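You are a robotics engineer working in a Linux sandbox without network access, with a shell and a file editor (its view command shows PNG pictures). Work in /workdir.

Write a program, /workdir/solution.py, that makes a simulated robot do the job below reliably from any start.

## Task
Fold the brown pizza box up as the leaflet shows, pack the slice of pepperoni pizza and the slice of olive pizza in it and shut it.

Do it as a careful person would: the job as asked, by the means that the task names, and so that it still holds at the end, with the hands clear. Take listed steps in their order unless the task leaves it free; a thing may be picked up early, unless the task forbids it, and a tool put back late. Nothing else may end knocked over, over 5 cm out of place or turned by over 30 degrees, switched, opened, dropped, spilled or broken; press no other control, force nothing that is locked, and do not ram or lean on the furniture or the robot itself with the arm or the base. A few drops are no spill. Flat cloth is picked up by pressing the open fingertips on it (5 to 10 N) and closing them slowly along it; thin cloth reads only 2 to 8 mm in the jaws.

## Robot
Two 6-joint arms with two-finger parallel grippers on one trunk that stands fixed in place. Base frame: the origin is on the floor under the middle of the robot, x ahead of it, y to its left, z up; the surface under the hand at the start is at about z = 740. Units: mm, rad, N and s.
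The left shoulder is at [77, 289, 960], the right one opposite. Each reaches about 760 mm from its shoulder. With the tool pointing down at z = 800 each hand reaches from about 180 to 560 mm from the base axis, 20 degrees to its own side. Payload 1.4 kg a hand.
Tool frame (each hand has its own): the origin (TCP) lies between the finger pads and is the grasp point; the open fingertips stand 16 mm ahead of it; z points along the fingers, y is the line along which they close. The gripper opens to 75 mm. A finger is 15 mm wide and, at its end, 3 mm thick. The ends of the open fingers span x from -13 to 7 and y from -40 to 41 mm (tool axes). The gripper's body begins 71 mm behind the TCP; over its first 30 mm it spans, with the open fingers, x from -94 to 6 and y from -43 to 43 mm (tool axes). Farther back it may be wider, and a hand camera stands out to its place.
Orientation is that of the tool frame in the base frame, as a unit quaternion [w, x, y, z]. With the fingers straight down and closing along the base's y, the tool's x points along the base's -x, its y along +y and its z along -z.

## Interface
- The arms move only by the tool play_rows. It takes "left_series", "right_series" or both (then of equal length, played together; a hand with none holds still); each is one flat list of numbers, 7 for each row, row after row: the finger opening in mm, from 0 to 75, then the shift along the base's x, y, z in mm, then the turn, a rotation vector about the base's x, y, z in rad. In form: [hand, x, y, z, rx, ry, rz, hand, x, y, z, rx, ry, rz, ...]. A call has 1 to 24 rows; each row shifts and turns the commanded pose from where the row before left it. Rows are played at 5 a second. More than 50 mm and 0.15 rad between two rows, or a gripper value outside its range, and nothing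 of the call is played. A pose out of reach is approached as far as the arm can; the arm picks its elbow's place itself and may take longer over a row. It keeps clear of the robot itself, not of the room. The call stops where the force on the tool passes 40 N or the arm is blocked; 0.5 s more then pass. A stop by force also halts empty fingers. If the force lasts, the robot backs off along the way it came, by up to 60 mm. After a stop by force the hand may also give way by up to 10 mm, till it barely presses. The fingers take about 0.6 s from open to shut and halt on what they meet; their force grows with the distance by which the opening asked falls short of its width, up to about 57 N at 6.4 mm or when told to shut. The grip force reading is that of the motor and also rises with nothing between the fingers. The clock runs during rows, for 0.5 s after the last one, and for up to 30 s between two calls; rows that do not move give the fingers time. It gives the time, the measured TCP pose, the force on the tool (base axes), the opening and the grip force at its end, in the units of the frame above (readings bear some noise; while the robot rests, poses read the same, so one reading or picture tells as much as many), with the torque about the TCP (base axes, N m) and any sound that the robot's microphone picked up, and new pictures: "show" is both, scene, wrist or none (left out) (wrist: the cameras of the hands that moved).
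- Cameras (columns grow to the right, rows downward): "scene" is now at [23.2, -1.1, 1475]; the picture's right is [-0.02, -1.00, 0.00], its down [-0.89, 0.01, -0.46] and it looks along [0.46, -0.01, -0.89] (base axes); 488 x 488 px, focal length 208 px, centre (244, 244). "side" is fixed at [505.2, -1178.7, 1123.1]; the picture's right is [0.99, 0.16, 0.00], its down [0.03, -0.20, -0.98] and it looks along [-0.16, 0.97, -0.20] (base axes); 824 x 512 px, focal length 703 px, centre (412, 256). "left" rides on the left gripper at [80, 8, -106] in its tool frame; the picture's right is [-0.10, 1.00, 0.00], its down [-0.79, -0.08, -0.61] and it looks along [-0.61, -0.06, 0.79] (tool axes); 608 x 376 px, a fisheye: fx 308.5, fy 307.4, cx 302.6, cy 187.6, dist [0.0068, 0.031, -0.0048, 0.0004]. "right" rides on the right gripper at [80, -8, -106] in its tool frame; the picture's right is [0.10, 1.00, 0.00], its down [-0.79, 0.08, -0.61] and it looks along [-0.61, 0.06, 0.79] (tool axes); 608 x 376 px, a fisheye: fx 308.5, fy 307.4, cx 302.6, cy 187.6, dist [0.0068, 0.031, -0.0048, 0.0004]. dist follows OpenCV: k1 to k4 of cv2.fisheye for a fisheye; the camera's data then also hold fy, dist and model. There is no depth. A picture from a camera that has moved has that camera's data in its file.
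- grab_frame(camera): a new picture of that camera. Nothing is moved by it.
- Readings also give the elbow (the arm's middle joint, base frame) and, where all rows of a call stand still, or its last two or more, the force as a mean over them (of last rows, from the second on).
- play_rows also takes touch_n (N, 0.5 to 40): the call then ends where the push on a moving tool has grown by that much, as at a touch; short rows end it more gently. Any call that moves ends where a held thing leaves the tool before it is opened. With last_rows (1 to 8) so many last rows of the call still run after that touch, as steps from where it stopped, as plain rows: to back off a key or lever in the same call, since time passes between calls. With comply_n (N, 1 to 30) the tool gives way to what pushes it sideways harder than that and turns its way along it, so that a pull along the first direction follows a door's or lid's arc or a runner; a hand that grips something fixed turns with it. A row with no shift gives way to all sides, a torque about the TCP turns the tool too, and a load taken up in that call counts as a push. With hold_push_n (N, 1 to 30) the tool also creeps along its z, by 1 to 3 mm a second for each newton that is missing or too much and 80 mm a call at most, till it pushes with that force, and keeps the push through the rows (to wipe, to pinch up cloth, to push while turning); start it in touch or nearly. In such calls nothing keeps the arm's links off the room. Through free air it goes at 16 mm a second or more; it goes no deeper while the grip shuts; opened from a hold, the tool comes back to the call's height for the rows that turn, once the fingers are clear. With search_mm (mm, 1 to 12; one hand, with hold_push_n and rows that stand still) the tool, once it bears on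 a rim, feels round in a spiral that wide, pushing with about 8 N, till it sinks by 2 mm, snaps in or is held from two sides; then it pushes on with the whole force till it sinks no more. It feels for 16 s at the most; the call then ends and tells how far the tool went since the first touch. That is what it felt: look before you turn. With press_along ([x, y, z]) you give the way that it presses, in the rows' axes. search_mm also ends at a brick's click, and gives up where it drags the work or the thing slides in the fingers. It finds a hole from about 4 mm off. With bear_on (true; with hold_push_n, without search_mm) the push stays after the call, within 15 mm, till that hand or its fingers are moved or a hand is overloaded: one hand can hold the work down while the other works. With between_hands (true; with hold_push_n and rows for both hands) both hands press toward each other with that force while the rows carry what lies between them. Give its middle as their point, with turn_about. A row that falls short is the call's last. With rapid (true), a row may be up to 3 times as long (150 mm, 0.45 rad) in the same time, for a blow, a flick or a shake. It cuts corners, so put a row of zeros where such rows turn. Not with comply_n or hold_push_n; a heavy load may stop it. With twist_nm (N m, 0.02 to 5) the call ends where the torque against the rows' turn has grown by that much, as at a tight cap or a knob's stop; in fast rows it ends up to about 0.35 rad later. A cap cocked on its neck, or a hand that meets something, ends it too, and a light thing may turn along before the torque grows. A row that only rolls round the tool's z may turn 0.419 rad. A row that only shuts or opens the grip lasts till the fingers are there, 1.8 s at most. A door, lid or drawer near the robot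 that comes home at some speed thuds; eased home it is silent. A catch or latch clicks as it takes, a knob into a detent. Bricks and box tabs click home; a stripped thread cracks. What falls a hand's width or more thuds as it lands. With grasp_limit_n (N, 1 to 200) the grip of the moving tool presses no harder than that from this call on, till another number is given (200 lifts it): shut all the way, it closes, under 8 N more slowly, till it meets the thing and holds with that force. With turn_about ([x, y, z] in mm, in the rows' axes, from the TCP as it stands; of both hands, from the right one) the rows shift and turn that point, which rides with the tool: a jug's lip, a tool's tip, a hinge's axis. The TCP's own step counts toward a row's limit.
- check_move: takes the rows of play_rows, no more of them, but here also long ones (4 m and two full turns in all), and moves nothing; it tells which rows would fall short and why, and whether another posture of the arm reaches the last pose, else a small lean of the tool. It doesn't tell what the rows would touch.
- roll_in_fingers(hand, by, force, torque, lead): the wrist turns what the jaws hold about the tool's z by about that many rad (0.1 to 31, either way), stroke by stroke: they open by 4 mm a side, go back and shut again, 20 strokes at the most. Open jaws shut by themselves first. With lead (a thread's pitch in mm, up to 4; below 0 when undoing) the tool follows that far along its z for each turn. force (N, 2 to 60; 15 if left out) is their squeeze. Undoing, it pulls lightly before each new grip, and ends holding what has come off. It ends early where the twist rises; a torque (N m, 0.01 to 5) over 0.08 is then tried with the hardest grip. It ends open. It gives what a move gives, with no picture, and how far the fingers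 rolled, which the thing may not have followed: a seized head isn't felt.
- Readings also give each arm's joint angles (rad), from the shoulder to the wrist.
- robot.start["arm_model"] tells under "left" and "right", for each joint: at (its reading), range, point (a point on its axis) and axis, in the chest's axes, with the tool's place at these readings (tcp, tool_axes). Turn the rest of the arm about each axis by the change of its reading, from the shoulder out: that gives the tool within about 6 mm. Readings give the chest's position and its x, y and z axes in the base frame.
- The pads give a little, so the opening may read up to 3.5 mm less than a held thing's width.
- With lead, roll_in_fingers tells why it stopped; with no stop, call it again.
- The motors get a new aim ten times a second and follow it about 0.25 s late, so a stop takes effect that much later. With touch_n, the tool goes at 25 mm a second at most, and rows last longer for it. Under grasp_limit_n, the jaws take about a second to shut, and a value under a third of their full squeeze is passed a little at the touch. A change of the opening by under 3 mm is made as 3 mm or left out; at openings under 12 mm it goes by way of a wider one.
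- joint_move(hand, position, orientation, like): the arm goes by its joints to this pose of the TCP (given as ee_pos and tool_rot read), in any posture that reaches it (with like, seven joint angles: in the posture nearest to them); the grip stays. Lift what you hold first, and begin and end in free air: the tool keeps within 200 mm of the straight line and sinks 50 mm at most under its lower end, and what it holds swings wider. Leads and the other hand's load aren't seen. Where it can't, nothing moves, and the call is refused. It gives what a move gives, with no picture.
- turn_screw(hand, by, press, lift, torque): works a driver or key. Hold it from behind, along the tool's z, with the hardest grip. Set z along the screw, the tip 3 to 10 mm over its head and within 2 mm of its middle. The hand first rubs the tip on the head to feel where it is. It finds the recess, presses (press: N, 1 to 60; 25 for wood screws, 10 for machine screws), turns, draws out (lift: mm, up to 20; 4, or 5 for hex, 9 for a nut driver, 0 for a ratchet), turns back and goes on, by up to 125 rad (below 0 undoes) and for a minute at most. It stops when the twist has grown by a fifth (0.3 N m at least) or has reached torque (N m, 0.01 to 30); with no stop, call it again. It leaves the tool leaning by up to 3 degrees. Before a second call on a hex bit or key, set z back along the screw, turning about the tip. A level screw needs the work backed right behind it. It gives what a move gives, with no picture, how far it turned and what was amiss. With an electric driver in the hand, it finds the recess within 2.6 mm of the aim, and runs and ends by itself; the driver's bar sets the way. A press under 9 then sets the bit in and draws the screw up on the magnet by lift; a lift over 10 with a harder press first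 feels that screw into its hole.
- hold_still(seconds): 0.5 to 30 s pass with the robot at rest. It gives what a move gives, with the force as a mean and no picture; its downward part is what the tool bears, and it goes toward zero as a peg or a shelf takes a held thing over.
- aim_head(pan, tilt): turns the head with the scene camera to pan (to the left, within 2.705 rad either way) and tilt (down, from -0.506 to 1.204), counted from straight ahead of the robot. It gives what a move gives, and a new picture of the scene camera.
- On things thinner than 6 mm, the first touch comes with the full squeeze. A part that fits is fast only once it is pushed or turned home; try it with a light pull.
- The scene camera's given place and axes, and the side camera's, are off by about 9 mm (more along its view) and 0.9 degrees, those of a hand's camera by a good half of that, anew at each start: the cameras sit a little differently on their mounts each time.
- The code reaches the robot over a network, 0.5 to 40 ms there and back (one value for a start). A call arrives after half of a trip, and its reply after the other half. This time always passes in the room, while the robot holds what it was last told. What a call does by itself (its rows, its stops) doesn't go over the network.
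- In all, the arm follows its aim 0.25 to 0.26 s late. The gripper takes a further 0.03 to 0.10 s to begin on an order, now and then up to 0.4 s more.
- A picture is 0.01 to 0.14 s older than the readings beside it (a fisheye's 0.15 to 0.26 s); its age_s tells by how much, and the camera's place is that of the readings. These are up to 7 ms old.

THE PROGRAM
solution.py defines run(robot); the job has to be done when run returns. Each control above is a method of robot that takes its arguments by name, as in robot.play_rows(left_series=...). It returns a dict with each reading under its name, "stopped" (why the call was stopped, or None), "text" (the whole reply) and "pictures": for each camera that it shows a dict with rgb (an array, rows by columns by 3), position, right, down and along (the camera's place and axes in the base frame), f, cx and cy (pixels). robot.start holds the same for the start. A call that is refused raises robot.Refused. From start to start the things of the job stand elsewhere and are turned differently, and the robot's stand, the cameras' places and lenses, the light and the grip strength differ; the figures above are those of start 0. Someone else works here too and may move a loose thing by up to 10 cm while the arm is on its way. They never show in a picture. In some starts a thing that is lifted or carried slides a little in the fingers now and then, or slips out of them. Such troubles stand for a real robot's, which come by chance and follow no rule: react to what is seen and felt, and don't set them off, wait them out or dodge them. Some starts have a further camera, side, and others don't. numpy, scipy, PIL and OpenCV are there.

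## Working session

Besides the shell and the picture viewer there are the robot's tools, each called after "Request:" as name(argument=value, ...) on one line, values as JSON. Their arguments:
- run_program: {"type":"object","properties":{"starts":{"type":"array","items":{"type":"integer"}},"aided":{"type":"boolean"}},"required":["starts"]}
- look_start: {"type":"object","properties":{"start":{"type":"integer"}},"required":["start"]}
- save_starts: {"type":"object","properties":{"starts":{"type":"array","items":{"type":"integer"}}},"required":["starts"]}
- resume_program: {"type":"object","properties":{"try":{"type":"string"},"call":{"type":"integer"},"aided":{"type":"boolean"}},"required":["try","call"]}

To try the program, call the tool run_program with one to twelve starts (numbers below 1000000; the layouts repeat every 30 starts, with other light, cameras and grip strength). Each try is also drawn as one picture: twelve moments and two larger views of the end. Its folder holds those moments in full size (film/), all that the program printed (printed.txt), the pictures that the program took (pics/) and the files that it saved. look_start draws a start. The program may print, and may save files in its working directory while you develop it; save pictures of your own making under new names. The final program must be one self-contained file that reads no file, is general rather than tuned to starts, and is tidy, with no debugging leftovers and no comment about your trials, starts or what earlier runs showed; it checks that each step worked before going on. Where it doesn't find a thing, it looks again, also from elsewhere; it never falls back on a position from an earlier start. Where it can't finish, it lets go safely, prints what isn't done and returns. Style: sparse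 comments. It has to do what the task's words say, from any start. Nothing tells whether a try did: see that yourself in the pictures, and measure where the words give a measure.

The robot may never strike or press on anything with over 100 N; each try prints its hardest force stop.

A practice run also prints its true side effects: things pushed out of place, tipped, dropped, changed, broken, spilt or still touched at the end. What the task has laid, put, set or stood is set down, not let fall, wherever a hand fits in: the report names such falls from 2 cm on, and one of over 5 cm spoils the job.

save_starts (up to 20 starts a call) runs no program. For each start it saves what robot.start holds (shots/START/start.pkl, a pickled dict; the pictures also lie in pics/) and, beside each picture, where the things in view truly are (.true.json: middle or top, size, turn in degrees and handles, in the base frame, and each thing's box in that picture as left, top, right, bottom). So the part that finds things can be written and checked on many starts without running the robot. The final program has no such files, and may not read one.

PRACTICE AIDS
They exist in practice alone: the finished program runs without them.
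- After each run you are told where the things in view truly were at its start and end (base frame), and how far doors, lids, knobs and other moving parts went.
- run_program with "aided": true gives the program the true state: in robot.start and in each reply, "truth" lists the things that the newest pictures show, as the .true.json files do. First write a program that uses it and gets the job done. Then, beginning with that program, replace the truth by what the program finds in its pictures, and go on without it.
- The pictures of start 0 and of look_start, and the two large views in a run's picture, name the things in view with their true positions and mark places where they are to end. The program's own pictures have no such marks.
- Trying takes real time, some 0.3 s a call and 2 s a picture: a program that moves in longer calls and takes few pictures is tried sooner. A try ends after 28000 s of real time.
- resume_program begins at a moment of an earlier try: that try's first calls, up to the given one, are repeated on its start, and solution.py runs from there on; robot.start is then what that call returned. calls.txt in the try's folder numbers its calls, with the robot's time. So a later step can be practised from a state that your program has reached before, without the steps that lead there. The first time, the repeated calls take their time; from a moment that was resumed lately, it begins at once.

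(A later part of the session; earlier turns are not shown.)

```bash
cd /workdir && cat src/c_find.py src/f_plan.py src/z_run.py dev/harness.py
```

```text
BOARD = vec(70, 120, 12)
SHEET = vec(135, 210, 265)
SLICE_TOP, CRUST_TOP, SLICE_LENGTH, SLICE_TAPER = 13.8, 18.0, 99.0, rad(18.5)
TOPPINGS = np.array([[0, -9, 0], [-11.6, 17, 0], [10.7, 14.5, 0]])
TOPPING_RADII = {"pepperoni": (0, 9.5), "olive": (2.4, 6.3)}


def grid(*axes):
    return np.stack(np.meshgrid(*axes, indexing="ij"), -1).reshape(-1, len(axes)).astype(float)


def placed(places, points):
    """Points of a thing in the base frame, for stacked places (x, y, turn) on the table."""
    x, y, angle = (np.asarray(places)[..., i, None] for i in range(3))
    c, s, (u, v, w) = np.cos(angle), np.sin(angle), points.T
    return np.stack([x + c * u - s * v, y + s * u + c * v, TABLE + w + 0 * x], -1)


def within(frame, place):
    """A place as seen from another one."""
    return (place - frame) @ turn(Z, frame[2])


def apart(a, b):
    return np.hypot(norm((a - b)[..., :2], axis=-1), 150 * wrap((a - b)[..., 2]))


def best_place(score, seeds, spread, known=None):
    """Climb from the best seeds to the highest score; a known place stays unless clearly beaten."""
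    random = np.random.default_rng(0)
    marks = np.concatenate([score(part) for part in np.array_split(seeds, len(seeds) // 1000 + 1)])
    places = seeds[np.argsort(-marks)[:16]]
    for share in 0.62 ** np.arange(8):
        strays = np.r_[np.zeros((1, 3)), random.normal(0, share, (40, 3)) * spread]
        tried = places[:, None] + strays
        marks = score(tried)
        keep = np.argsort(-marks.max(1))[:len(places) * 2 // 3 + 1]
        places = tried[keep, marks[keep].argmax(1)]
    if known is not None and marks.max() < max(score(known) + 0.3, 0.55):
        return known, score(known)
    return places[0], marks.max()


def contrast(view, image, inner, outer):
    """A score of places: how much more the image holds at the inner points than at the outer."""
    def mean(places, points):
        return view.pick(image, placed(places, points)).mean(-1)

    return lambda places: (mean(places, inner) - mean(places, outer)) / 2


def find_box(view, folds):
    shadow = np.zeros((200, 200), "u1")
    for name, (p, r) in panel_frames(None, folds).items():
        corners = p + PANELS[name][3] @ r.T
        cv2.fillPoly(shadow, [np.int32(np.round(corners[:, :2] / 5 + 100))], 1)
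    depth = cv2.blur(shadow.astype("f4"), (11, 11))
    inner, outer = (np.c_[np.argwhere(band)[::13, ::-1] * 5.0 - 500, np.zeros(-(-band.sum() // 13))]
                    for band in ((shadow > 0) & (depth < 0.99), (shadow == 0) & (depth > 0.01)))
    seeds = grid(np.arange(175, 700, 30), np.arange(-500, 550, 30), rad(np.arange(-180, 180, 10)))
    return best_place(contrast(view, view.brown, inner, outer), seeds, vec(12, 12, 0.07))


def find_board(view, frames, known=None):
    brown = view.brown.copy()
    for name, (p, r) in frames.items():
        view.paint(brown, p + PANELS[name][3] @ r.T, 0)
    spots = grid(np.arange(-77, 78, 14), np.arange(-127.5, 128, 15), BOARD[2:])
    depth = (BOARD - np.abs(spots))[:, :2].min(1)
    score = contrast(view, brown, spots[(depth > 0) & (depth < 25)], spots[depth < 0])
    seeds = grid(np.arange(175, 800, 25), np.arange(-550, 550, 25), rad(np.arange(0, 180, 18)))
    return best_place(score, seeds, vec(10, 10, 0.12), known)


def find_leaflet(views, known=None):
    """The middle of the foot of the white sheet that leans beyond the work."""
    rim = np.array([[t, side, 0, side] for t in np.linspace(0.05, 0.9, 7) for side in (-1, 1)]
                   + [[0, t, -1, 0] for t in np.linspace(-0.95, 0.95, 16)]
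                   + [[1, t, 1, 0] for t in np.linspace(-0.9, 0.9, 6)])
    plane = np.array([SHEET * vec(1, 0, 1), SHEET * Y])
    spots, out = rim[:, :2] @ plane, rim[:, 2:] @ unit(plane)
    whites = [np.where(view.free & (view.brown < 0), np.log(view.smooth.min(2) + 10), np.nan)
              for view in views]

    def score(places):
        total = 0
        for view, white in zip(views, whites):
            for width in (5, 14):
                inner, outer = (view.pick(white, placed(places, spots + side * width * out), np.nan)
                                for side in (-1, 1))
                total += np.nan_to_num(np.clip((inner - outer) / 0.2, -0.3, 1)).mean(-1) / 2
        return total

    seeds = grid(np.arange(400, 900, 20), np.arange(-400, 600, 40), rad(np.arange(-48, 49, 6)))
    return best_place(score, seeds, vec(10, 20, 0.05), known)


def board_block(place):
    return block(vec(*place[:2], TABLE), turn(Z, place[2]), -BOARD, BOARD + CRUST_TOP * Z)


def leaflet_block(place):
    r = turn(Z, place[2]) @ turn(Y, np.arctan2(SHEET[0], SHEET[2]))
    return block(vec(*place[:2], TABLE), r, (-6, -SHEET[1] - 15, 0), (150, SHEET[1] + 15, 305))


def find_table_edge(view, place):
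    """A point on the table's near edge, or where the trunk hides the table, and its normal."""
    light, middle = np.log(view.smooth[..., 2] + 20), vec(*place[:2], TABLE)
    plain = cv2.erode(view.free * (view.brown < 0.9), np.ones((5, 5), "u1"))
    reach, found = np.arange(50, max(place[0] - 170, 60), 1.5), []
    for angle in rad(np.arange(-4, 4.1, 0.25)):
        normal = turn(Z, angle) @ -X
        lines = (middle + reach[:, None, None] * normal
                 + np.linspace(place[1] - 500, place[1] + 330, 150)[:, None] * cross(Z, normal))
        pixels, seen = view.pixel(lines), view.pick(plain, lines) > 0
        across = 1.5 * unit(view.pixel(lines + normal) - pixels)
        before, step, after = np.abs(np.diff(
            [cv2.blur(sample(light, pixels + by * across), (5, 1)) for by in (-3, -1, 1, 3)], axis=0))
        share = (seen & (step > before + after / 2 + 0.03)).sum(1) / (seen.sum(1) + 15)
        found += [(far - 80 * mark, far, angle) for far, mark in zip(reach, share) if mark > 0.5]
        if angle == 0:
            found.append((np.inf, reach[view.pick(view.free, lines).sum(1) > 15].max(initial=50), 0))
    _, far, angle = min(found)
    normal = turn(Z, angle) @ -X
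    return middle + far * normal, normal


def slice_pattern(kind, extent=95):
    """Points on a slice's top, and how light its cheese, crust and toppings are there."""
    spots = grid(np.arange(-33, 34, 2.2), np.arange(-48, 50, 2.2), [0])
    tipped = spots + Y * SLICE_LENGTH / 2
    radius = norm(tipped, axis=1)
    beyond = np.abs(tipped[:, 0]) * np.cos(SLICE_TAPER) - tipped[:, 1] * np.sin(SLICE_TAPER)
    nearest = norm(spots[:, None] - TOPPINGS, axis=2).min(1)
    topping = nearest == np.clip(nearest, *TOPPING_RADII[kind])
    light = np.where(topping, -1.3, np.interp(radius, [81, 83, 86, 89], [0, -0.9, -0.8, -0.35]))
    keep = (beyond < -1) & (radius < extent)
    return spots[keep], unit(light[keep] - light[keep].mean())


def slice_score(view, kind, floor, extent=95):
    spots, pattern = slice_pattern(kind, extent)

    def score(places):
        seen = view.pick(view.green, placed(places, spots + Z * (floor + SLICE_TOP)))
        seen = seen - seen.mean(-1, keepdims=True)
        return seen @ pattern / np.sqrt(dot(seen, seen) + 0.01 * len(spots))

    return score


def find_slice(view, kind, floor, middle, span):
    """The place of a slice that lies on a floor of that height, and how well it matches."""
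    steps = np.arange(-span, span, 2.0)
    ground = grid(middle[0] + steps, middle[1] + steps, [TABLE + floor + SLICE_TOP])
    flat = view.pick(np.where(view.free, view.green, 0), ground).reshape(len(steps), -1)
    dark = cv2.morphologyEx(flat, cv2.MORPH_BLACKHAT, np.ones((15, 15), "u1"))
    dark = gaussian_filter(dark, 2.5)
    peaks = np.where(dark == cv2.dilate(dark, np.ones((7, 7), "u1")), dark, 0).ravel()
    seeds = [[*(ground[i] - turn(Z, angle) @ TOPPINGS[0])[:2], angle]
             for i in np.argsort(-peaks)[:40] for angle in rad(np.arange(-180, 180, 10))]
    return best_place(slice_score(view, kind, floor), np.array(seeds), vec(2, 2, 0.08))


def topping_centres(view, kind, place, floor):
    ring = np.array([turn(Z, angle)[0] for angle in rad(np.arange(0, 360, 7.5))])
    centres, steps = placed(place, TOPPINGS + Z * (floor + SLICE_TOP)), np.linspace(-2.5, 2.5, 21)
    for limit in (4, 2, 1.2, 0.8, 0.8):
        spokes = centres[:, None, None] + ring[:, None] * (TOPPING_RADII[kind][1] + steps)[:, None]
        rise = np.maximum(np.gradient(sample(view.green, view.pixel(spokes)), axis=-1), 1e-4) ** 3
        rim = rise @ steps / rise.sum(-1)
        centres = centres + np.clip(rim - np.roll(rim, 24, 1), -limit, limit) @ ring / 48
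    return centres


def gauge_slice(view, kind, place, floor):
    """A slice's place and, from how far apart its toppings look, its height; None if it is gone."""
    seeds = place + grid(*[np.arange(-21, 22, 3)] * 2, rad([-10, 0, 10]))
    place, mark = best_place(slice_score(view, kind, floor, 76), seeds, vec(1.5, 1.5, 0.05))
    centres = topping_centres(view, kind, place, floor)
    middle, model = centres.mean(0), TOPPINGS @ turn(Z, place[2]).T
    across = unit(cross(Z, middle - view.p))
    true, seen = (model - model.mean(0)) @ across, (centres - middle) @ across
    x, y, z = view.p + (middle - view.p) * (true @ true) / (true @ seen) - model.mean(0)
    return (vec(x, y, place[2]), z - SLICE_TOP - TABLE) if mark > 0.6 else None
def worth(margin):
    """How good it is to have so many millimetres to spare."""
    return np.where(margin > -5, -np.maximum(20 - margin, 0) ** 2 / 16, -np.inf)


def stacked(ways):
    """The key poses of several ways as arrays: ways by keys."""
    keys = [way.keys() for way in ways]
    return [np.array([[getattr(pose, name) for pose in row] for row in keys], float)
            for name in ("p", "r", "opening", "push")]


def spun(places):
    return Rotation.from_rotvec(places[:, 2:] * Z).as_matrix()


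class Planner:
    """Chooses which hand does what, in which way, and where the box has to lie for it."""

    def __init__(self, rig):
        self.rig, self.caution = rig, 0

    def margins(self, arm, keys, places, cards=()):
        """The room that each way leaves at each place, and its planned and told joint angles."""
        p, r, opening, push = keys
        spin = spun(places)[:, None, None]
        origin = np.c_[places[:, :2], np.full(len(places), TABLE + CARD / 2)][:, None, None]
        p = origin + (spin @ p[..., None])[..., 0]
        q, room = arm.solve(p, spin @ r)
        edge, outward = self.rig.edge
        on_table = np.where(push[..., 2] < -3, (edge - p) @ outward - opening / 2, 1e3)
        margin, told = np.minimum(room * 150, on_table).min(-1), q.copy()
        at, way = np.nonzero(margin > -5)
        if len(at):
            chain, radii, spin, tips = arm.chain, Chain.RADII, spin[at, 0], 0 if cards else 4
            push = (push[way].reshape(len(at), -1, 2, 3) @ spin.swapaxes(-1, -2)).reshape(len(at), -1, 6)
            aims = told[at, way] = q[at, way] + chain.torques(q[at, way], push) / STIFFNESS
            true = arm.balls(q[at, way], opening[way])
            margin[at, way] = np.minimum(margin[at, way], np.min([
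                (np.minimum(aims - chain.low, chain.high - aims).min(-1) - 0.04) * 150,
                gap(chain.balls(aims, opening[way])[..., :-6, :], radii[:-6], TRUNK) - 10 - self.caution / 2,
                (gap(true[..., tips:, :], radii[tips:], self.rig.things.values()) - 3) * 1.5,
                gap(true[..., 4:, :], radii[4:], [TOP]) * 3,
                gap((true[..., 4:, :] - origin[at]) @ spin, radii[4:], cards) * 3], (0, 2)))
        return margin, q, told

    def footing(self, places):
        """How far the box keeps from other things and from the table's edge at each place."""
        frames = list(panel_frames(None, self.rig.box.folds).values())
        points = np.array([frames[i][0] + frames[i][1] @ spot
                           for i, spot in zip(SAMPLES[0][::3], SAMPLES[1][::3])])
        edge, outward = self.rig.edge
        room = [gap(placed(places, points), 0, self.rig.things.values()) - 14,
                (edge - placed(places, np.zeros((1, 3)))[..., 0, :]) @ outward - 90]
        if (points[:, 2] > 20).any():
            room.append(placed(places, points[points[:, 2] > 20])[..., 0].min(-1) - 180)
        return np.min(room, 0)

    def pair(self, arms, keys, costs, found):
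        """The best two ways that keep clear of each other: their worth and numbers."""
        picks, true, told = [], [], []
        for arm, key, cost, (margin, q, aims) in zip(arms, keys, costs, found):
            order = np.argsort(cost - worth(margin))[:(margin > -5).sum()]
            pick = np.r_[order[:12], order[12::len(order) // 24 + 1]]
            picks.append(pick)
            true.append(arm.balls(q[pick], key[2][pick]))
            told.append(arm.chain.balls(aims[pick], key[2][pick]))
        apart = np.minimum(gap_between(told[0][:, None], told[1]) - 12 - self.caution,
                           gap_between(true[0][:, None], true[1]) - 4).min(-1)
        margin = np.minimum(apart, np.minimum.outer(found[0][0][picks[0]], found[1][0][picks[1]]))
        value = worth(margin) - np.add.outer(costs[0][picks[0]], costs[1][picks[1]])
        i, j = np.unravel_index(value.argmax(), value.shape)
        return value[i, j], (picks[0][i], picks[1][j])

    def choose(self, roles, walls=None, enough=-7, teams=None, moving=None):
        """The worth, arms and ways of a step, and the carry (or None) that has to come first."""
        rig, here = self.rig, self.rig.box.place
        teams = teams or [(rig.left, rig.right)[:len(roles)], (rig.right, rig.left)[:len(roles)]]
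        keys = [stacked(ways) for ways in roles]
        costs = [np.array([way.cost for way in ways]) for ways in roles]
        costs = [cost - cost.min() + rig.random.random(len(cost)) * self.caution / 3 for cost in costs]
        cards = card_blocks({name: frame for name, frame in panel_frames(None, rig.box.folds).items()
                             if moving not in carried_by(name)})
        best = -np.inf, None, None, None

        def consider(places, tolls):
            nonlocal best
            for arms in teams:
                found, bound = [], -tolls
                for arm, key, cost in zip(arms, keys, costs):
                    if bound.max() > best[0]:
                        found.append(self.margins(arm, key, places, cards))
                        bound = np.minimum(bound, (worth(found[-1][0]) - cost).max(1) - tolls)
                for i in np.argsort(-bound)[:10]:
                    if bound[i] <= best[0]:
                        break
                    if len(roles) == 1:
                        value, picks = bound[i], [(worth(found[0][0][i]) - costs[0]).argmax()]
                    else:
                        value, picks = self.pair(arms, keys, costs, [[v[i] for v in f] for f in found])
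                        value -= tolls[i]
                    if value > best[0]:
                        carry = self.carry(places[i], walls) if tolls[i] else None
                        if carry or not tolls[i]:
                            best = value, arms, [ways[k] for ways, k in zip(roles, picks)], carry

        consider(here[None], np.zeros(1))
        if best[0] < enough and walls is not None:
            turns = rad(np.arange(-60, 61, 10)) + here[2] * (abs(here[2]) > 1) if walls else [here[2]]
            places = grid(np.arange(280, 560, 20), np.arange(-200, 420, 25), turns)
            places += rig.random.uniform(-1, 1, places.shape) * vec(10, 12, 0.09 * bool(walls))
            places = places[self.footing(places) > 0]
            tolls = 5 + norm((places - here) * vec(1, 1, 150), axis=1) / 40
            for part in np.array_split(np.argsort(tolls), len(places) // 60 + 1):
                if len(part) and enough / 2 - tolls[part[0]] > best[0]:
                    consider(places[part], tolls[part])
        return best

    def rate(self, arm, ways, place):
        """The worth of each way at one place, and its joint angles."""
        margin, q, _ = self.margins(arm, stacked(ways), place[None])
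        return worth(margin[0]) - [way.cost for way in ways], q[0]

    def carry(self, goal, walls):
        """An arm, a grip on a wall and a row of places that slide the box to a goal."""
        here, share = self.rig.box.place, np.linspace(0, 1, 9)[:, None]
        bows = np.r_[np.zeros((1, 3)), self.rig.random.normal(0, 1, (30, 3)) * vec(40, 40, 0.15)]
        bows = bows[np.argsort(norm(bows * vec(1, 1, 150), axis=1))]
        paths = here + (goal - here) * share + bows[:, None] * np.sin(np.pi * share)
        room = self.footing(paths)
        ways = Pincher.ways(walls) if walls else Dragger.ways()
        keys, cost = stacked(ways), np.array([way.cost for way in ways])
        for path in paths[(room >= min(room[0, 0], 0) - 2).all(1)][:2]:
            marks = np.array([worth(self.margins(arm, keys, path[::2])[0].min(0)) - cost
                              for arm in self.rig.arms.values()])
            side, way = np.unravel_index(marks.argmax(), marks.shape)
            if marks.max() > -25:
                return list(self.rig.arms.values())[side], ways[way], path
        return None
def run(robot):
    job = Job(robot)
    steps = list(job.steps())
    with suppress(Failed):
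        while steps:
            job.achieve(*steps[0])
            del steps[0]
    job.finish()
    if steps:
        print("Not done:", "; ".join(dict.fromkeys(step[0] for step in steps)))
    else:
        print("The box is folded, packed and shut.")
import pickle,time,os,builtins,traceback
np.set_printoptions(precision=1,suppress=True,linewidth=200)
def print(*a,**k):
    with open('log.txt','a') as f: builtins.print(*a,file=f)
TN={'front':'front wall','top':'wall top','inner':'inner wall','back':'back wall','lid':'lid','flap':'lid flap'}
for _s,_n in((1,'right'),(-1,'left')):
    TN.update({('side',_s):_n+' side',('front ear',_s):_n+' front ear',('back ear',_s):_n+' back ear',('wing',_s):_n+' lid wing'})
def short(n): return n if isinstance(n,str) else ''.join(w[0] for w in n[0].split())+('+' if n[1]>0 else '-')
class Abort(Exception): pass
class Spy:
    KNOWN=('stopped','text','clock','truth','pictures','taken','chest','head pan','left_','right_','left joints allow','right joints allow','stops so far')
    def __init__(s,robot,n=0):
        s.r=robot;s.start=robot.start;s.Refused=robot.Refused;s.n=n;s.A={};s.job=None;s.note(robot.start)
    def note(s,r):
        s.clock=r.get('clock',0);s.last=r;s.T={t['name']:t for t in r.get('truth',[])}
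        s.live={h:s.T['brown pizza box '+TN[h]]['now'] for h in HINGES if 'brown pizza box '+TN[h] in s.T}
        ch={h:v for h,v in s.live.items() if abs(v-s.A.get(h,0))>1.5};s.A.update(ch);return ch
    def place(s):
        b=s.T.get('brown pizza box')
        if not b: return None
        a=[(np.array(s.T['brown pizza box '+TN[h]]['pivot'][:2]),PANELS[h][1][:2]) for h in('front','back',('side',1),('side',-1)) if h in s.live]+[(np.array(b['centre'][:2]),np.zeros(2))]
        return least_squares(lambda x:np.r_[np.concatenate([x[:2]+turn(Z,x[2])[:2,:2]@q-p for p,q in a]),deg(x[2])-b['yaw']],[*b['centre'][:2],rad(b['yaw'])]).x
    def __getattr__(s,name):
        f=getattr(s.r,name)
        def g(**kw):
            try: r=f(**kw)
            except s.Refused as e:
                print('! refused',name,e);raise
            s.n+=1;ch=s.note(r)
            if r.get('stopped'): print(f'! {s.n}',r['stopped'][:110])
            for k in r:
                if not k.startswith(s.KNOWN): print(f'! {s.n}',k,str(r[k])[:120])
            if name=='play_rows' and s.job:
                st=[x for x in traceback.extract_stack()[:-2] if x.name not in('settle','visit','look','glance','viewpoint','insist')][-1];b=s.T.get('brown pizza box',{});B=turn(Z,s.job.box.x[2]);o=''
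                for a in s.job.arms.values():
                    a.read(r)
                    if a.side+'_series' in kw: o+=f" {a.side[0]}{np.round((a.pose()[0]-vec(*s.job.box.x[:2],741.4))@B)} lag{a.lag()@B} w{a.width} g{r.get(a.side+'_grip_force')} F{np.round(a.force@B)}"
                print(f'    {s.n} {st.name}:{st.lineno}{re.sub(r"  +"," ",o)} |',' '.join(f'{short(h)}={v:.0f}' for h,v in ch.items()),*map(int,b.get('centre',[])),b.get('yaw'),b.get('tilt'))
            if STRICT and ('held thing' not in (r.get('stopped') or 'held thing') or any('out of reach' in k for k in r)): raise Abort('stop')
            return r
        return g
class Dev(Job):
    offset=None
    def picture(s,camera):
        v=super().picture(camera);r=s.robot;os.makedirs('v',exist_ok=True);pic=dict(r.last['pictures'][camera]);cv2.imwrite(f'v/{r.n:04d}_{camera}.jpg',pic.pop('rgb')[...,::-1],[1,97,cv2.IMWRITE_JPEG_SAMPLING_FACTOR,0x111111])
        v.rec=dict(n=r.n,cam=camera,pic=pic,x=s.box.x.copy(),cov=s.box.cov.astype('f8'),arms={k:(a.q,a.drift,a.width) for k,a in s.arms.items()},live=r.live,A=dict(r.A),place=r.place(),offset=s.offset,board=s.board,T={k:t for k,t in r.T.items() if 'pizza box ' not in k or 'leaflet' in k},by=[x.name for x in traceback.extract_stack()[-6:-1] if x.name!='glance'],hinges=None)
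        pickle.dump(v.rec,open(f'v/{r.n:04d}.pkl','wb'));return v
    def track(s,view,hinges=(),held=False):
        view.rec.update(hinges=hinges,held=held,fixed=set(s.box.fixed));pickle.dump(view.rec,open(f'v/{view.rec["n"]:04d}.pkl','wb'))
        w=s.box.locate(view,hinges,held);ok=w>0.3;r=s.robot;o=f'  L{r.n} {view.name[0]} {"ok" if ok else "NO"}{w:.2f}';t=r.place();bad=False
        if t is not None and s.offset is not None:
            e=(s.box.place-t-s.offset)*vec(1,1,57.3);o+=f' e{e}'
            if np.abs(e*vec(1,1,2)).max()>7:
                bad=True
                if RESCUE: s.box.adopt(np.r_[t+s.offset,s.box.folds,view.rec['x'][17:]],s.box.cov)
        for h,v in r.live.items():
            d=s.box.angle(h)-v
            if h in hinges or abs(d)>4: o+=f' {short(h)}={v:.0f}{d:+.0f}'
            if abs(d)>4:
                bad|=abs(d)>9
                if RESCUE: s.box.expect(h,v,1.5)
        print(o,'BAD' if bad else '');return ok or RESCUE
    def turned_out(s,arm,hoped,feared):
        real=s.box.recognise;r=s.robot
        def spied(view,states):
            view.rec.update(states=states,fixed=set(s.box.fixed));pickle.dump(view.rec,open(f'v/{view.rec["n"]:04d}.pkl','wb'))
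            st=real(view,states);t=r.place()
            print(f'  L{r.n} recognise',None if st is None else st is hoped,'' if t is None or s.offset is None else (s.box.place-t-s.offset)*vec(1,1,57.3),*[f'{short(h)}={s.box.angle(h):.0f}/{r.A.get(h,0):.0f}' for h in hoped]);return st
        s.box.recognise=spied
        try: return super().turned_out(arm,hoped,feared)
        finally: del s.box.recognise
    def true_slice(s,kind):
        t=s.robot.T.get(f'slice of {kind} pizza')
        if t is None or s.offset is None: return None
        p=vec(*t['centre'][:2],0)-vec(*s.origin[:2],0);return vec(*(turn(Z,s.offset[2])@p)[:2]+s.origin[:2]+s.offset[:2],rad(t['yaw'])+s.offset[2])
    def survey(s):
        ok=super().survey();print('  survey',ok);r=s.robot;t=r.place()
        if t is not None: s.origin=t;s.offset=s.box.place-t;print('  offset',s.offset*vec(1,1,57.3))
        print('  box',s.box.place*vec(1,1,57.3),'board',s.board*vec(1,1,57.3),'leaflet',s.things['leaflet'][0],'edge',s.edge[0][0].round(),s.edge[1]);return ok
    def prepare(s,*a,**k):
        t=time.process_time();o=super().prepare(*a,**k);n=len(o)//2
        print('  plan',s.box.place*vec(1,1,57.3),*[f'{x.side[0]}:{type(w).__name__}'+','.join(f'{k[:3]}{np.round(v)}' for k,v in vars(w).items() if k in('offset','flip','pitch','along','lean','heading','twist','grip','berth','cost')) for x,w in zip(o[:n],o[n:])],f'{time.process_time()-t:.0f}s');return o
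    def carry(s,arm,way,path):
        print('  carry',arm.side[0],getattr(way,'wall','drag'),path[0]*vec(1,1,57.3),path[-1]*vec(1,1,57.3));super().carry(arm,way,path)
    def report(s,what,e):
        print('!',s.robot.n,'FAILED',str(e)[:50],*[f'{x.name}:{x.lineno}' for x in traceback.extract_tb(e.__traceback__)][1:])
        if STRICT: raise Abort('failed')
    def check_surroundings(s,views):
        old=s.board,s.leaflet;super().check_surroundings(views)
        for n,a,b in zip(('board','leaflet'),old,(s.board,s.leaflet)):
            if a is not None and a is not b: print('!',s.robot.n,'MOVED',n,a,b)
def flat(o): return {k:v for k,v in vars(o).items() if k not in('robot','arms','left','right','box','chain','planner')}
def run(robot):
    spy=Spy(robot);first=0;key=tuple(robot.start['left_joint angles'])+tuple(robot.start['right_joint angles'])+(robot.start['clock'],)
    if robot.start['clock']>1:
        import glob
        C=[pickle.load(open(f,'rb')) for f in glob.glob('/workdir/runs/*/ck*.key')];_,run_,k=min((np.abs(np.array(c[0])-key).sum(),c[1],c[2]) for c in C)
        f=[f for f in glob.glob('/workdir/runs/*/ck*.key') if pickle.load(open(f,'rb'))[1:]==(run_,k)][0]
        spy.n,first,spy.start,spy.A,D=pickle.load(open(f[:-3]+'pkl','rb'));job=Dev(spy);print('RESUMED',f)
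        for o,d in zip((job,job.left,job.right,job.box),D): vars(o).update(d)
    else: job=Dev(spy)
    real=find_slice
    def spied(view,kind,floor,*a):
        p,m=real(view,kind,floor,*a);t=job.true_slice(kind);e=None if t is None else vec(*(p-t)[:2],deg(wrap(p[2]-t[2])));print(f'  S{spy.n}',kind,p*vec(1,1,57.3),f'{m:.2f}',e)
        return (t,1) if RESCUE and t is not None and np.abs(e).max()>14 else (p,m)
    globals()['find_slice']=spied
    spy.job=job;uid=time.time()
    try:
        for i,step in enumerate(job.steps()):
            if i<first: continue
            if i>=LAST: break
            if i>first:
                job.left.wait(1);job.play();r=spy.last
                pickle.dump((tuple(r['left_joint angles'])+tuple(r['right_joint angles'])+(r['clock'],),uid,i),open(f'ck{i}.key','wb'))
                pickle.dump((spy.n,i,dict(spy.start,pictures={k:dict(p,rgb=p['rgb'][:2,:2]) for k,p in spy.start['pictures'].items()}),spy.A,[flat(o) for o in(job,job.left,job.right,job.box)]),open(f'ck{i}.pkl','wb'))
            print(f'STEP {i} call {spy.n} {spy.clock:.0f}s cpu{time.process_time():.0f}',step[0]);job.achieve(*step)
        job.finish()
        print('END done',spy.n,spy.clock)
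    except Exception as e:
        print('END',spy.n,repr(e),[f'{x.name}:{x.lineno}' for x in traceback.extract_tb(e.__traceback__)][1:])
        if not STRICT: job.finish()
    spy.grab_frame(camera='scene');print('FINAL',' '.join(f'{short(h)}={v:.0f}' for h,v in {**spy.A,**spy.live}.items()))
```

```bash
cd /workdir && cat src/c_track.py
```

```text
def edge_samples(step=5.0):
    """Points on the cut edges and creases: panel, place, direction, and the panel across."""
    names, rows = list(PANELS), []
    for name, (parent, point, out, outline) in PANELS.items():
        children = [child for child in HINGES if PANELS[child][0] == name]
        for a, b in zip(outline, np.roll(outline, -1, 0)):
            if any(max(abs((v - PANELS[c][1]) @ PANELS[c][2]) for v in (a, b)) < 0.1
                   for c in children):
                continue
            crease = parent and max(abs((v - point) @ out) for v in (a, b)) < 0.1
            count = int(norm(b - a) / step)
            for t in (np.arange(count) + 0.5) / max(count, 1):
                rows.append([names.index(name), *(a + (b - a) * t), *unit(b - a),
                             names.index(parent) if crease else -1])
    rows = np.array(rows)
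    return rows[:, 0].astype(int), rows[:, 1:4], rows[:, 4:7], rows[:, 7].astype(int)


def carried_by(name):
    return [] if name == "base" else [name] + carried_by(PANELS[name][0])


SAMPLES = edge_samples()
CARRIES = np.array([[hinge in carried_by(name) for hinge in HINGES] for name in PANELS])
HULLS = [cv2.convexHull(panel[3][:, :2].astype("f4"))[:, 0].astype(float)
         for panel in PANELS.values()]
OUTWARDS = [(np.roll(hull, -1, 0) - hull) @ np.array([[0, -1], [1, 0]]) for hull in HULLS]
RIMS = [np.vstack([np.linspace(a, b, int(norm(b - a) / 20) + 1, endpoint=False)
                   for a, b in zip(outline, np.roll(outline, -1, 0))])
        for *_, outline in PANELS.values()]
OUTLINE, GROOVE, FLUTES, STEP = range(4)
Fit = namedtuple("Fit", "mark quality x cov missed")
RIDGE = [list(PANELS).index(name) for name in ("top", "inner")]


def cast(frames, origin, rays):
    """How far along each ray each panel lies; inf where the ray misses it."""
    hits = []
    for (p, r), hull, outward in zip(frames.values(), HULLS, OUTWARDS):
        start, way = (origin - p) @ r, r.T @ rays.T
        far = -start[2] / (way[2] + 1e-12)
        spot = start[:2, None] + way[:2] * far
        within = (outward @ spot <= dot(hull, outward)[:, None]).all(0)
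        hits.append(np.where(within & (far > 0), far, np.inf))
    return np.array(hits).T


def sample(image, pixels):
    u = pixels.astype("f4").reshape(len(pixels), -1, 2)
    return cv2.remap(image, u, None, cv2.INTER_LINEAR,
                     borderMode=cv2.BORDER_REPLICATE).reshape(pixels.shape[:-1])


def silhouette(view, frames):
    mask = np.zeros(view.free.shape, "u1")
    for (p, r), rim in zip(frames.values(), RIMS):
        cv2.fillPoly(mask, [np.int32(view.pixel(p + rim @ r.T) * 8 + 0.5)], 1, shift=3)
    return mask


class Edges:
    """The edges of the box that a view should show: outlines, flat creases and edges over card."""

    def __init__(self, view, frames, without=(), border=5):
        panel, spot, way, across = SAMPLES
        origins, rots = (np.array(v) for v in zip(*frames.values()))
        point = origins[panel] + np.einsum("nij,nj->ni", rots[panel], spot)
        keep = view.inside(view.pixel(point), border) & (view.pick(view.free, point) >= (border > 0))
        keep &= ~CARRIES[:, [HINGES.index(hinge) for hinge in without]].any(1)[panel]
        panel, point, way, across = panel[keep], point[keep], way[keep], across[keep]
        along, normal = np.einsum("nij,nj->ni", rots[panel], way), rots[panel][:, :, 2]
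        out, sight = cross(along, normal), unit(view.p - point)
        facing, hits, rows = dot(sight, normal), cast(frames, view.p, -sight), np.arange(len(panel))
        hits[rows, panel] = hits[rows, np.where(across < 0, panel, across)] = np.inf
        seen = hits.min(1) > norm(point - view.p, axis=1) - 1.5
        flat = (across >= 0) & (dot(normal, rots[across][:, :, 2]) > 0.97)
        bent, aside = (across >= 0) & ~flat, unit(cross(along, sight))
        point = point + np.where(bent[:, None], aside, normal) * np.sign(facing)[:, None] * CARD / 2
        pixel = view.pixel(point)
        slopes = (view.pixel(point[:, None] + 0.1 * np.eye(3)) - pixel[:, None]) * 10
        run = np.einsum("nij,ni->nj", slopes, along)
        side = unit(run) @ np.array([[0, 1], [-1, 0]])
        side *= np.sign(np.einsum("nij,ni,nj->n", slopes, out, side))[:, None]
        gain = np.einsum("nij,nj->ni", slopes, side)
        beyond = view.ray(pixel + side * (2 + 5 * norm(gain, axis=1))[:, None])
        outline = ~flat & np.isinf(cast(frames, view.p, beyond).min(1))
        raised = (across < 0) & (point[:, 2] > TABLE + 9)
        keep = seen & (outline | raised | flat & ~np.isin(panel, RIDGE))
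        keep &= (np.abs(facing) > 0.12) | raised & (dot(sight, out) > 0)
        cut = np.abs(dot(gain, normal)) * CARD * (dot(sight, out) > 0) * (across < 0)
        kind = np.select([flat, raised & (cut > 2) & (np.abs(way[:, 1]) > 0.7), outline],
                         [GROOVE, FLUTES, OUTLINE], STEP)
        self.panel, self.point, self.pixel, self.side = panel[keep], point[keep], pixel[keep], side[keep]
        self.run, self.gain, self.outline, self.kind = run[keep], gain[keep], outline[keep], kind[keep]
        self.wide = np.where(flat, np.maximum(4 * dot(gain, out), 2), cut)[keep]

    def strength(self, view, offsets):
        """How much the picture looks like each edge at some offsets across it."""
        def at(image, shift, along=(-1.7, 0, 1.7)):
            moved = (offsets[own] + np.reshape(shift, (-1, 1)))[..., None] * self.side[own, None]
            return np.array([sample(image, (self.pixel + self.run * by)[own, None] + moved) for by in along])

        def light(shift):
            return at(view.light, shift).mean(0)

        def warmth(shift):
            return at(view.warmth, shift).mean(0)

        marks = np.zeros(offsets.shape)
        for kind in set(self.kind):
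            own = self.kind == kind
            wide = self.wide[own]
            if kind == OUTLINE:
                marks[own] = (warmth(-1) - warmth(1)) / (light(-3) + 20) * (light(4 + wide) > 55)
                continue
            if kind == GROOVE:
                middle = (light(0) + light(wide / 4) + light(-wide / 4)) / 3
                change = 4 * (np.minimum(light(-wide), light(wide)) - middle)
            elif kind == FLUTES:
                band = np.array([at(view.light, wide * share, range(-4, 5)) for share in (0.2, 0.5, 0.8)])
                middle, change = band.mean((0, 1)), 1.5 * band.std(1).mean(0)
            else:
                middle, change = light(0), np.abs(light(-1) - light(1))
            marks[own] = change / (middle + 20) * (warmth(wide / 3 - 1) > 0.25 * middle)
        return marks

    def match(self, view, reach):
        """Search across each edge for its place in the picture."""
        steps = np.linspace(-1, 1, 41 if reach.max() > 6 else 21)
        offsets = reach[:, None] * steps
        score = self.strength(view, offsets)
        best, rows = (score * (1 - 0.3 * steps ** 2)).argmax(1), np.arange(len(reach))
        found = (score[rows, best] > 0.1) & (np.abs(steps[best]) < 1) & ((self.kind == OUTLINE) | (reach < 12))
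        return offsets[rows, best], found


def likeness(view, frames, grooves=True):
    """How well the box in that state explains the picture, in pixels of edge."""
    edges = Edges(view, frames)
    if not len(edges.kind):
        return 0
    offsets = np.tile(np.linspace(-2.5, 2.5, 5), (len(edges.kind), 1))
    support = np.clip(edges.strength(view, offsets).max(1) / 0.2, 0, 1 + 0.6 * (edges.kind == FLUTES)) - 0.5
    support[(edges.kind == OUTLINE) & (sample(view.light, edges.pixel + 4 * edges.side) < 60)] = 0
    lengths = 5 * norm(edges.run, axis=1) * (grooves | (edges.kind != GROOVE))
    return support @ lengths + view.solid[silhouette(view, frames) > 0].sum() / 6


def misfit(view, frames):
    """The share of the box's outline at which card is missing or runs on."""
    mask, size = silhouette(view, frames), np.ones((11, 11), "u1")
    inner, outer = cv2.erode(mask, size), cv2.dilate(mask, size)
    inner, outer = view.tint[inner > cv2.erode(inner, None)], view.tint[cv2.dilate(outer, None) > outer]
    return ((inner < -0.7).sum() + (outer > 1.3).sum() + 30) / (np.count_nonzero(np.r_[inner, outer]) + 30)


def slide_to_fit(view, place, folds, doubtful, span):
    """The place within a span at which the box's outline fits the picture best."""
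    edges = Edges(view, panel_frames(place, folds), doubtful, -span * 3)
    spots, gain = edges.point[edges.outline], edges.gain[edges.outline]
    spots, out = (spots - vec(*place[:2], TABLE)) @ turn(Z, place[2]), unit(gain) @ turn(Z, place[2])
    if len(spots) < 20:
        return place
    size, step = vec(1, 1, 1 / 170), max(8, span / 7)
    widths = np.resize([2.5, 5, step], len(spots))[:, None]
    fit = contrast(view, view.brown, spots - out * widths, spots + out * widths)
    seeds = place + grid(*[np.arange(-span, span + 1, step)] * 3) * size
    return best_place(lambda places: fit(places) - norm((places - place) / size, axis=-1) / span / 50,
                      seeds, size * step / 2)[0]


class Tracker:
    """A Kalman filter over the box's place and folds and the errors of arms and cameras."""

    PLACE, FOLDS = slice(0, 3), slice(3, 17)
    CAMERAS = {"left": slice(17, 44), "right": slice(44, 71), "scene": slice(71, 77)}

    def __init__(self, arms):
        self.arms, self.fixed = arms, set(HINGES)
        spread = np.r_[15, 15, 0.05, np.full(14, 1e-3), Arm.SPREAD, Arm.SPREAD,
                       9, 9, 14, np.full(3, 0.015)]
        self.adopt(np.r_[np.zeros(17), Arm.MEAN, Arm.MEAN, np.zeros(6)], np.diag(spread ** 2))

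    def adopt(self, x, cov):
        self.x, self.cov = x, cov
        for side, arm in self.arms.items():
            arm.errors = x[self.CAMERAS[side]].copy()

    @property
    def place(self):
        return self.x[self.PLACE].copy()

    @property
    def folds(self):
        return self.x[self.FOLDS].copy()

    def frames(self):
        return panel_frames(self.x[self.PLACE], self.x[self.FOLDS])

    def angle(self, name):
        return deg(self.x[3 + HINGES.index(name)])

    def spread(self, name):
        return deg(np.sqrt(np.diag(self.cov)[3 + HINGES.index(name)]))

    def expect(self, name, angle, spread):
        i = 3 + HINGES.index(name)
        self.x[i], self.cov[i], self.cov[:, i] = rad(angle), 0, 0
        self.cov[i, i] = rad(spread) ** 2
        self.fixed = self.fixed - {name} if spread else self.fixed | {name}

    def loosen(self, shift):
        self.cov[:3, :3] += np.diag(vec(shift, shift, shift / 150) ** 2)

    def camera(self, view, x):
        errors, play = x[self.CAMERAS[view.name]], np.r_[x[77:], np.zeros(6)][:6]
        if view.name in self.arms:
            arm = self.arms[view.name]
            return arm.camera(arm.q + play, errors)
        return view.given[0] + errors[:3], rot_exp(errors[3:]) @ view.given[1]

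    def aim(self, view):
        view.p, view.r = self.camera(view, self.x)
        return view

    def camera_twists(self, view, x):
        p, r = self.camera(view, x)
        twists = np.zeros((len(x), 6))
        for i in [*range(77)[self.CAMERAS[view.name]], *range(77, len(x))]:
            p1, r1 = self.camera(view, x + 1e-4 * (np.arange(len(x)) == i))
            spin = rot_log(r1 @ r.T) / 1e-4
            twists[i] = -np.r_[(p1 - p) / 1e-4 + cross(p, spin), spin]
        return twists

    def jacobian(self, edges, frames, twists):
        """How each edge shifts across itself with the state."""
        twists[:3] = [*X, 0, 0, 0], [*Y, 0, 0, 0], [*cross(frames["base"][0], Z), *Z]
        for i, name in enumerate(HINGES):
            (p, r), (_, pivot, outward, _) = frames[name], PANELS[name]
            axis = r @ cross(outward, Z)
            twists[3 + i] = np.r_[cross(p + r @ pivot, axis), axis]
        jac = np.c_[edges.gain, cross(edges.point, edges.gain)] @ twists.T
        jac[:, self.FOLDS] *= CARRIES[edges.panel]
        return jac

    def update(self, view, hint, without=()):
        """Fit the state to the edges in a picture, in which the box seems to have that place."""
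        prior = np.r_[self.x, np.zeros(6)]
        cov = np.diag(np.r_[np.zeros(77), np.full(6, 0.002 ** 2)])
        cov[:77, :77] = self.cov
        root = np.linalg.cholesky(cov + 1e-14 * np.eye(83))
        x, twists = prior, self.camera_twists(view, prior)
        for share in (None, 0.8, 0.5, 0.3, 0.15, 0, 0):
            view.p, view.r = self.camera(view, x)
            frames = panel_frames(x[self.PLACE], x[self.FOLDS])
            edges = Edges(view, frames, without)
            if len(edges.panel) < 12:
                return edges.panel, edges.panel < 0
            slopes = self.jacobian(edges, frames, twists)
            jac = slopes @ root
            if share is None:
                shift = slopes[:, :3] @ (hint - x[:3])
                found, reach, miss = 1, 20, 0 * shift
            else:
                near = np.maximum(1.6 * norm(edges.gain, axis=1), 3)
                reach = np.maximum(np.minimum(norm(jac, axis=1), 7 * near) * share, near)
                miss, found = shift, _ = edges.match(view, reach)
            wanted = shift + slopes @ (x - prior)
            for power in (1, 1, 2, 2):
                weight = found / (1 + (miss * 3 / reach) ** 2) ** power / (reach / 2) ** 2
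                weight *= np.where(edges.kind == STEP, 0.3, 1)
                info = np.eye(83) + (jac.T * weight) @ jac
                step = np.linalg.solve(info, (jac.T * weight) @ wanted)
                miss = wanted - jac @ step
            x = prior + root @ step
        view.p, view.r = self.camera(view, x)
        self.adopt(x[:77], (root @ np.linalg.solve(info, root.T))[:77, :77])
        return edges.panel, found & (np.abs(miss) < reach / 2)

    def calibrate(self, view, span):
        """Learn a camera's errors from a picture of the box at rest, if it fits."""
        before = self.x, self.cov
        _, good = self.update(view, slide_to_fit(self.aim(view), self.place, self.folds, (), span))
        if good.sum() / (len(good) + 5) - 2 * misfit(view, self.frames()) > 0.4:
            return True
        self.adopt(*before)
        return False

    def scan(self, view, hinge):
        """Try a fold at every angle, and take the one that the picture speaks for."""
        folds, usual, spread = self.folds, self.angle(hinge), self.spread(hinge)
        angles, marks = np.r_[usual, np.arange(0, 118, 3)], []
        for angle in angles:
            folds[HINGES.index(hinge)] = rad(angle)
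            marks.append(likeness(view, panel_frames(self.place, folds), False))
        marks = marks - 8 * np.log1p(((angles - usual) / max(spread, 3)) ** 2)
        self.x[3 + HINGES.index(hinge)] = rad(angles[marks.argmax()])
        return self.angle(hinge)

    def explain(self, view, place, hinges):
        """Starting from a place, search for the doubtful folds, and fit all to the edges."""
        self.loosen(norm((place - self.place) * vec(1, 1, 150)))
        self.x[:3], before = place, (np.r_[place, self.x[3:]], self.cov.copy())
        if hinges:
            self.update(view, place, hinges)
            place, angles = self.place, [self.scan(view, hinge) for hinge in hinges]
            self.adopt(*before)
            for hinge, angle in zip(hinges, angles):
                self.expect(hinge, angle, max(self.spread(hinge), 6))
        panels, good = self.update(view, place)
        missed = [hinge for i, hinge in enumerate(HINGES, 1) if hinge not in self.fixed
                  and 4 + good[panels == i].sum() < 0.55 * (panels == i).sum()]
        quality = good.sum() / (len(good) + 5) - 2 * misfit(view, self.frames())
        return Fit(likeness(view, self.frames()), quality, self.x, self.cov, missed)

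    def locate(self, view, hinges=(), held=False):
        """Find the box in a picture, first near where it was; tells how well that went."""
        for i, hinge in enumerate(HINGES, 3):
            self.cov[i, i] += rad(0.3 + (self.x[i] > 0.1)) ** 2 * (hinge not in self.fixed)
        start = self.x, self.cov

        def attempt(best, span, hinges):
            self.adopt(start[0].copy(), start[1].copy())
            place = best.x[:3] if best else self.place
            if span:
                place = slide_to_fit(self.aim(view), self.place, self.folds, hinges, span)
            fit = self.explain(view, place, hinges)
            return best if best and best.mark + 30 + span > fit.mark else fit

        best = attempt(None, 0, hinges)
        for span, enough in [(16, 0.75)] if held else [(32, 0.75), (126, 0.5)]:
            if best.quality < enough:
                best = attempt(best, span, hinges)
        if set(best.missed) - set(hinges) and not held:
            refolded = attempt(best, 0, [hinge for hinge in HINGES if hinge in (*hinges, *best.missed)])
            best = refolded if best.quality > 0.15 or refolded.quality > 0.5 else best
        self.adopt(*(best[2:4] if best.quality > 0.3 else start))
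        self.aim(view)
        return best.quality

    def recognise(self, view, states):
        """Which of some sets of folds the picture shows; None if it shows none of them."""
        start, fits = (self.x, self.cov), []
        for state in states:
            self.adopt(start[0].copy(), start[1].copy())
            for hinge, (angle, spread) in state.items():
                self.expect(hinge, angle, spread)
            if self.locate(view, held=True) > 0.3:
                fits.append((likeness(view, self.frames(), False), state, self.fixed, self.x, self.cov))
        _, state, self.fixed, *fit = max(fits, key=lambda fit: fit[0], default=(0, None, self.fixed, *start))
        self.adopt(*fit)
        return state

    def see_fingertips(self, view):
        """The open fingertips in the picture tell where the camera sits on the hand."""
        arm = self.arms[view.name]
        value = gaussian_filter(view.rgb.max(2).astype("f4"), 0.6)
        tips = np.array([[6, sign * (arm.width / 2 + 1), 0] for sign in (-1, 1)])

        def predict(x):
            view.p, view.r = self.camera(view, x)
            p, r = arm.pose(errors=x[self.CAMERAS[arm.side]])
            return view.pixel(p + tips @ r.T).ravel()

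        seen = []
        for u in predict(self.x).reshape(2, 2):
            left, top = int(u[0]) - 45, int(u[1]) - 45
            patch = cv2.resize(value[top:top + 110, left:left + 90], None, fx=4, fy=4,
                               interpolation=cv2.INTER_CUBIC)
            level = (np.percentile(patch[-40:], 10) + np.median(patch[:120])) / 2
            labels = cv2.connectedComponents((patch < level).astype("u1"))[1]
            rows, cols = np.nonzero(labels == np.bincount(labels[-1], minlength=2)[1:].argmax() + 1)
            if len(rows) < 500:
                return False
            end = (rows > rows.min() + 4) & (rows < rows.min() + 12)
            if rows.min() == 0 or not 4 < np.ptp(cols[end]) < 48:
                return False
            seen += [left + (cols[end].mean() + 0.5) / 4 - 0.5, top + rows.min() / 4 - 0.5]
        x = self.x
        for _ in range(3):
            now, jac = predict(x), np.zeros((4, 77))
            for i in range(77)[self.CAMERAS[arm.side]][21:]:
                jac[:, i] = (predict(x + 1e-4 * (np.arange(77) == i)) - now) / 1e-4
            error = seen - now + jac @ (x - self.x)
            doubt = np.linalg.inv(jac @ self.cov @ jac.T + 0.6 * np.eye(4))
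            gain = self.cov @ jac.T @ doubt
            x = self.x + gain @ error
        if error @ doubt @ error > 30:
            return False
        self.adopt(x, self.cov - gain @ jac @ self.cov)
        return True
```

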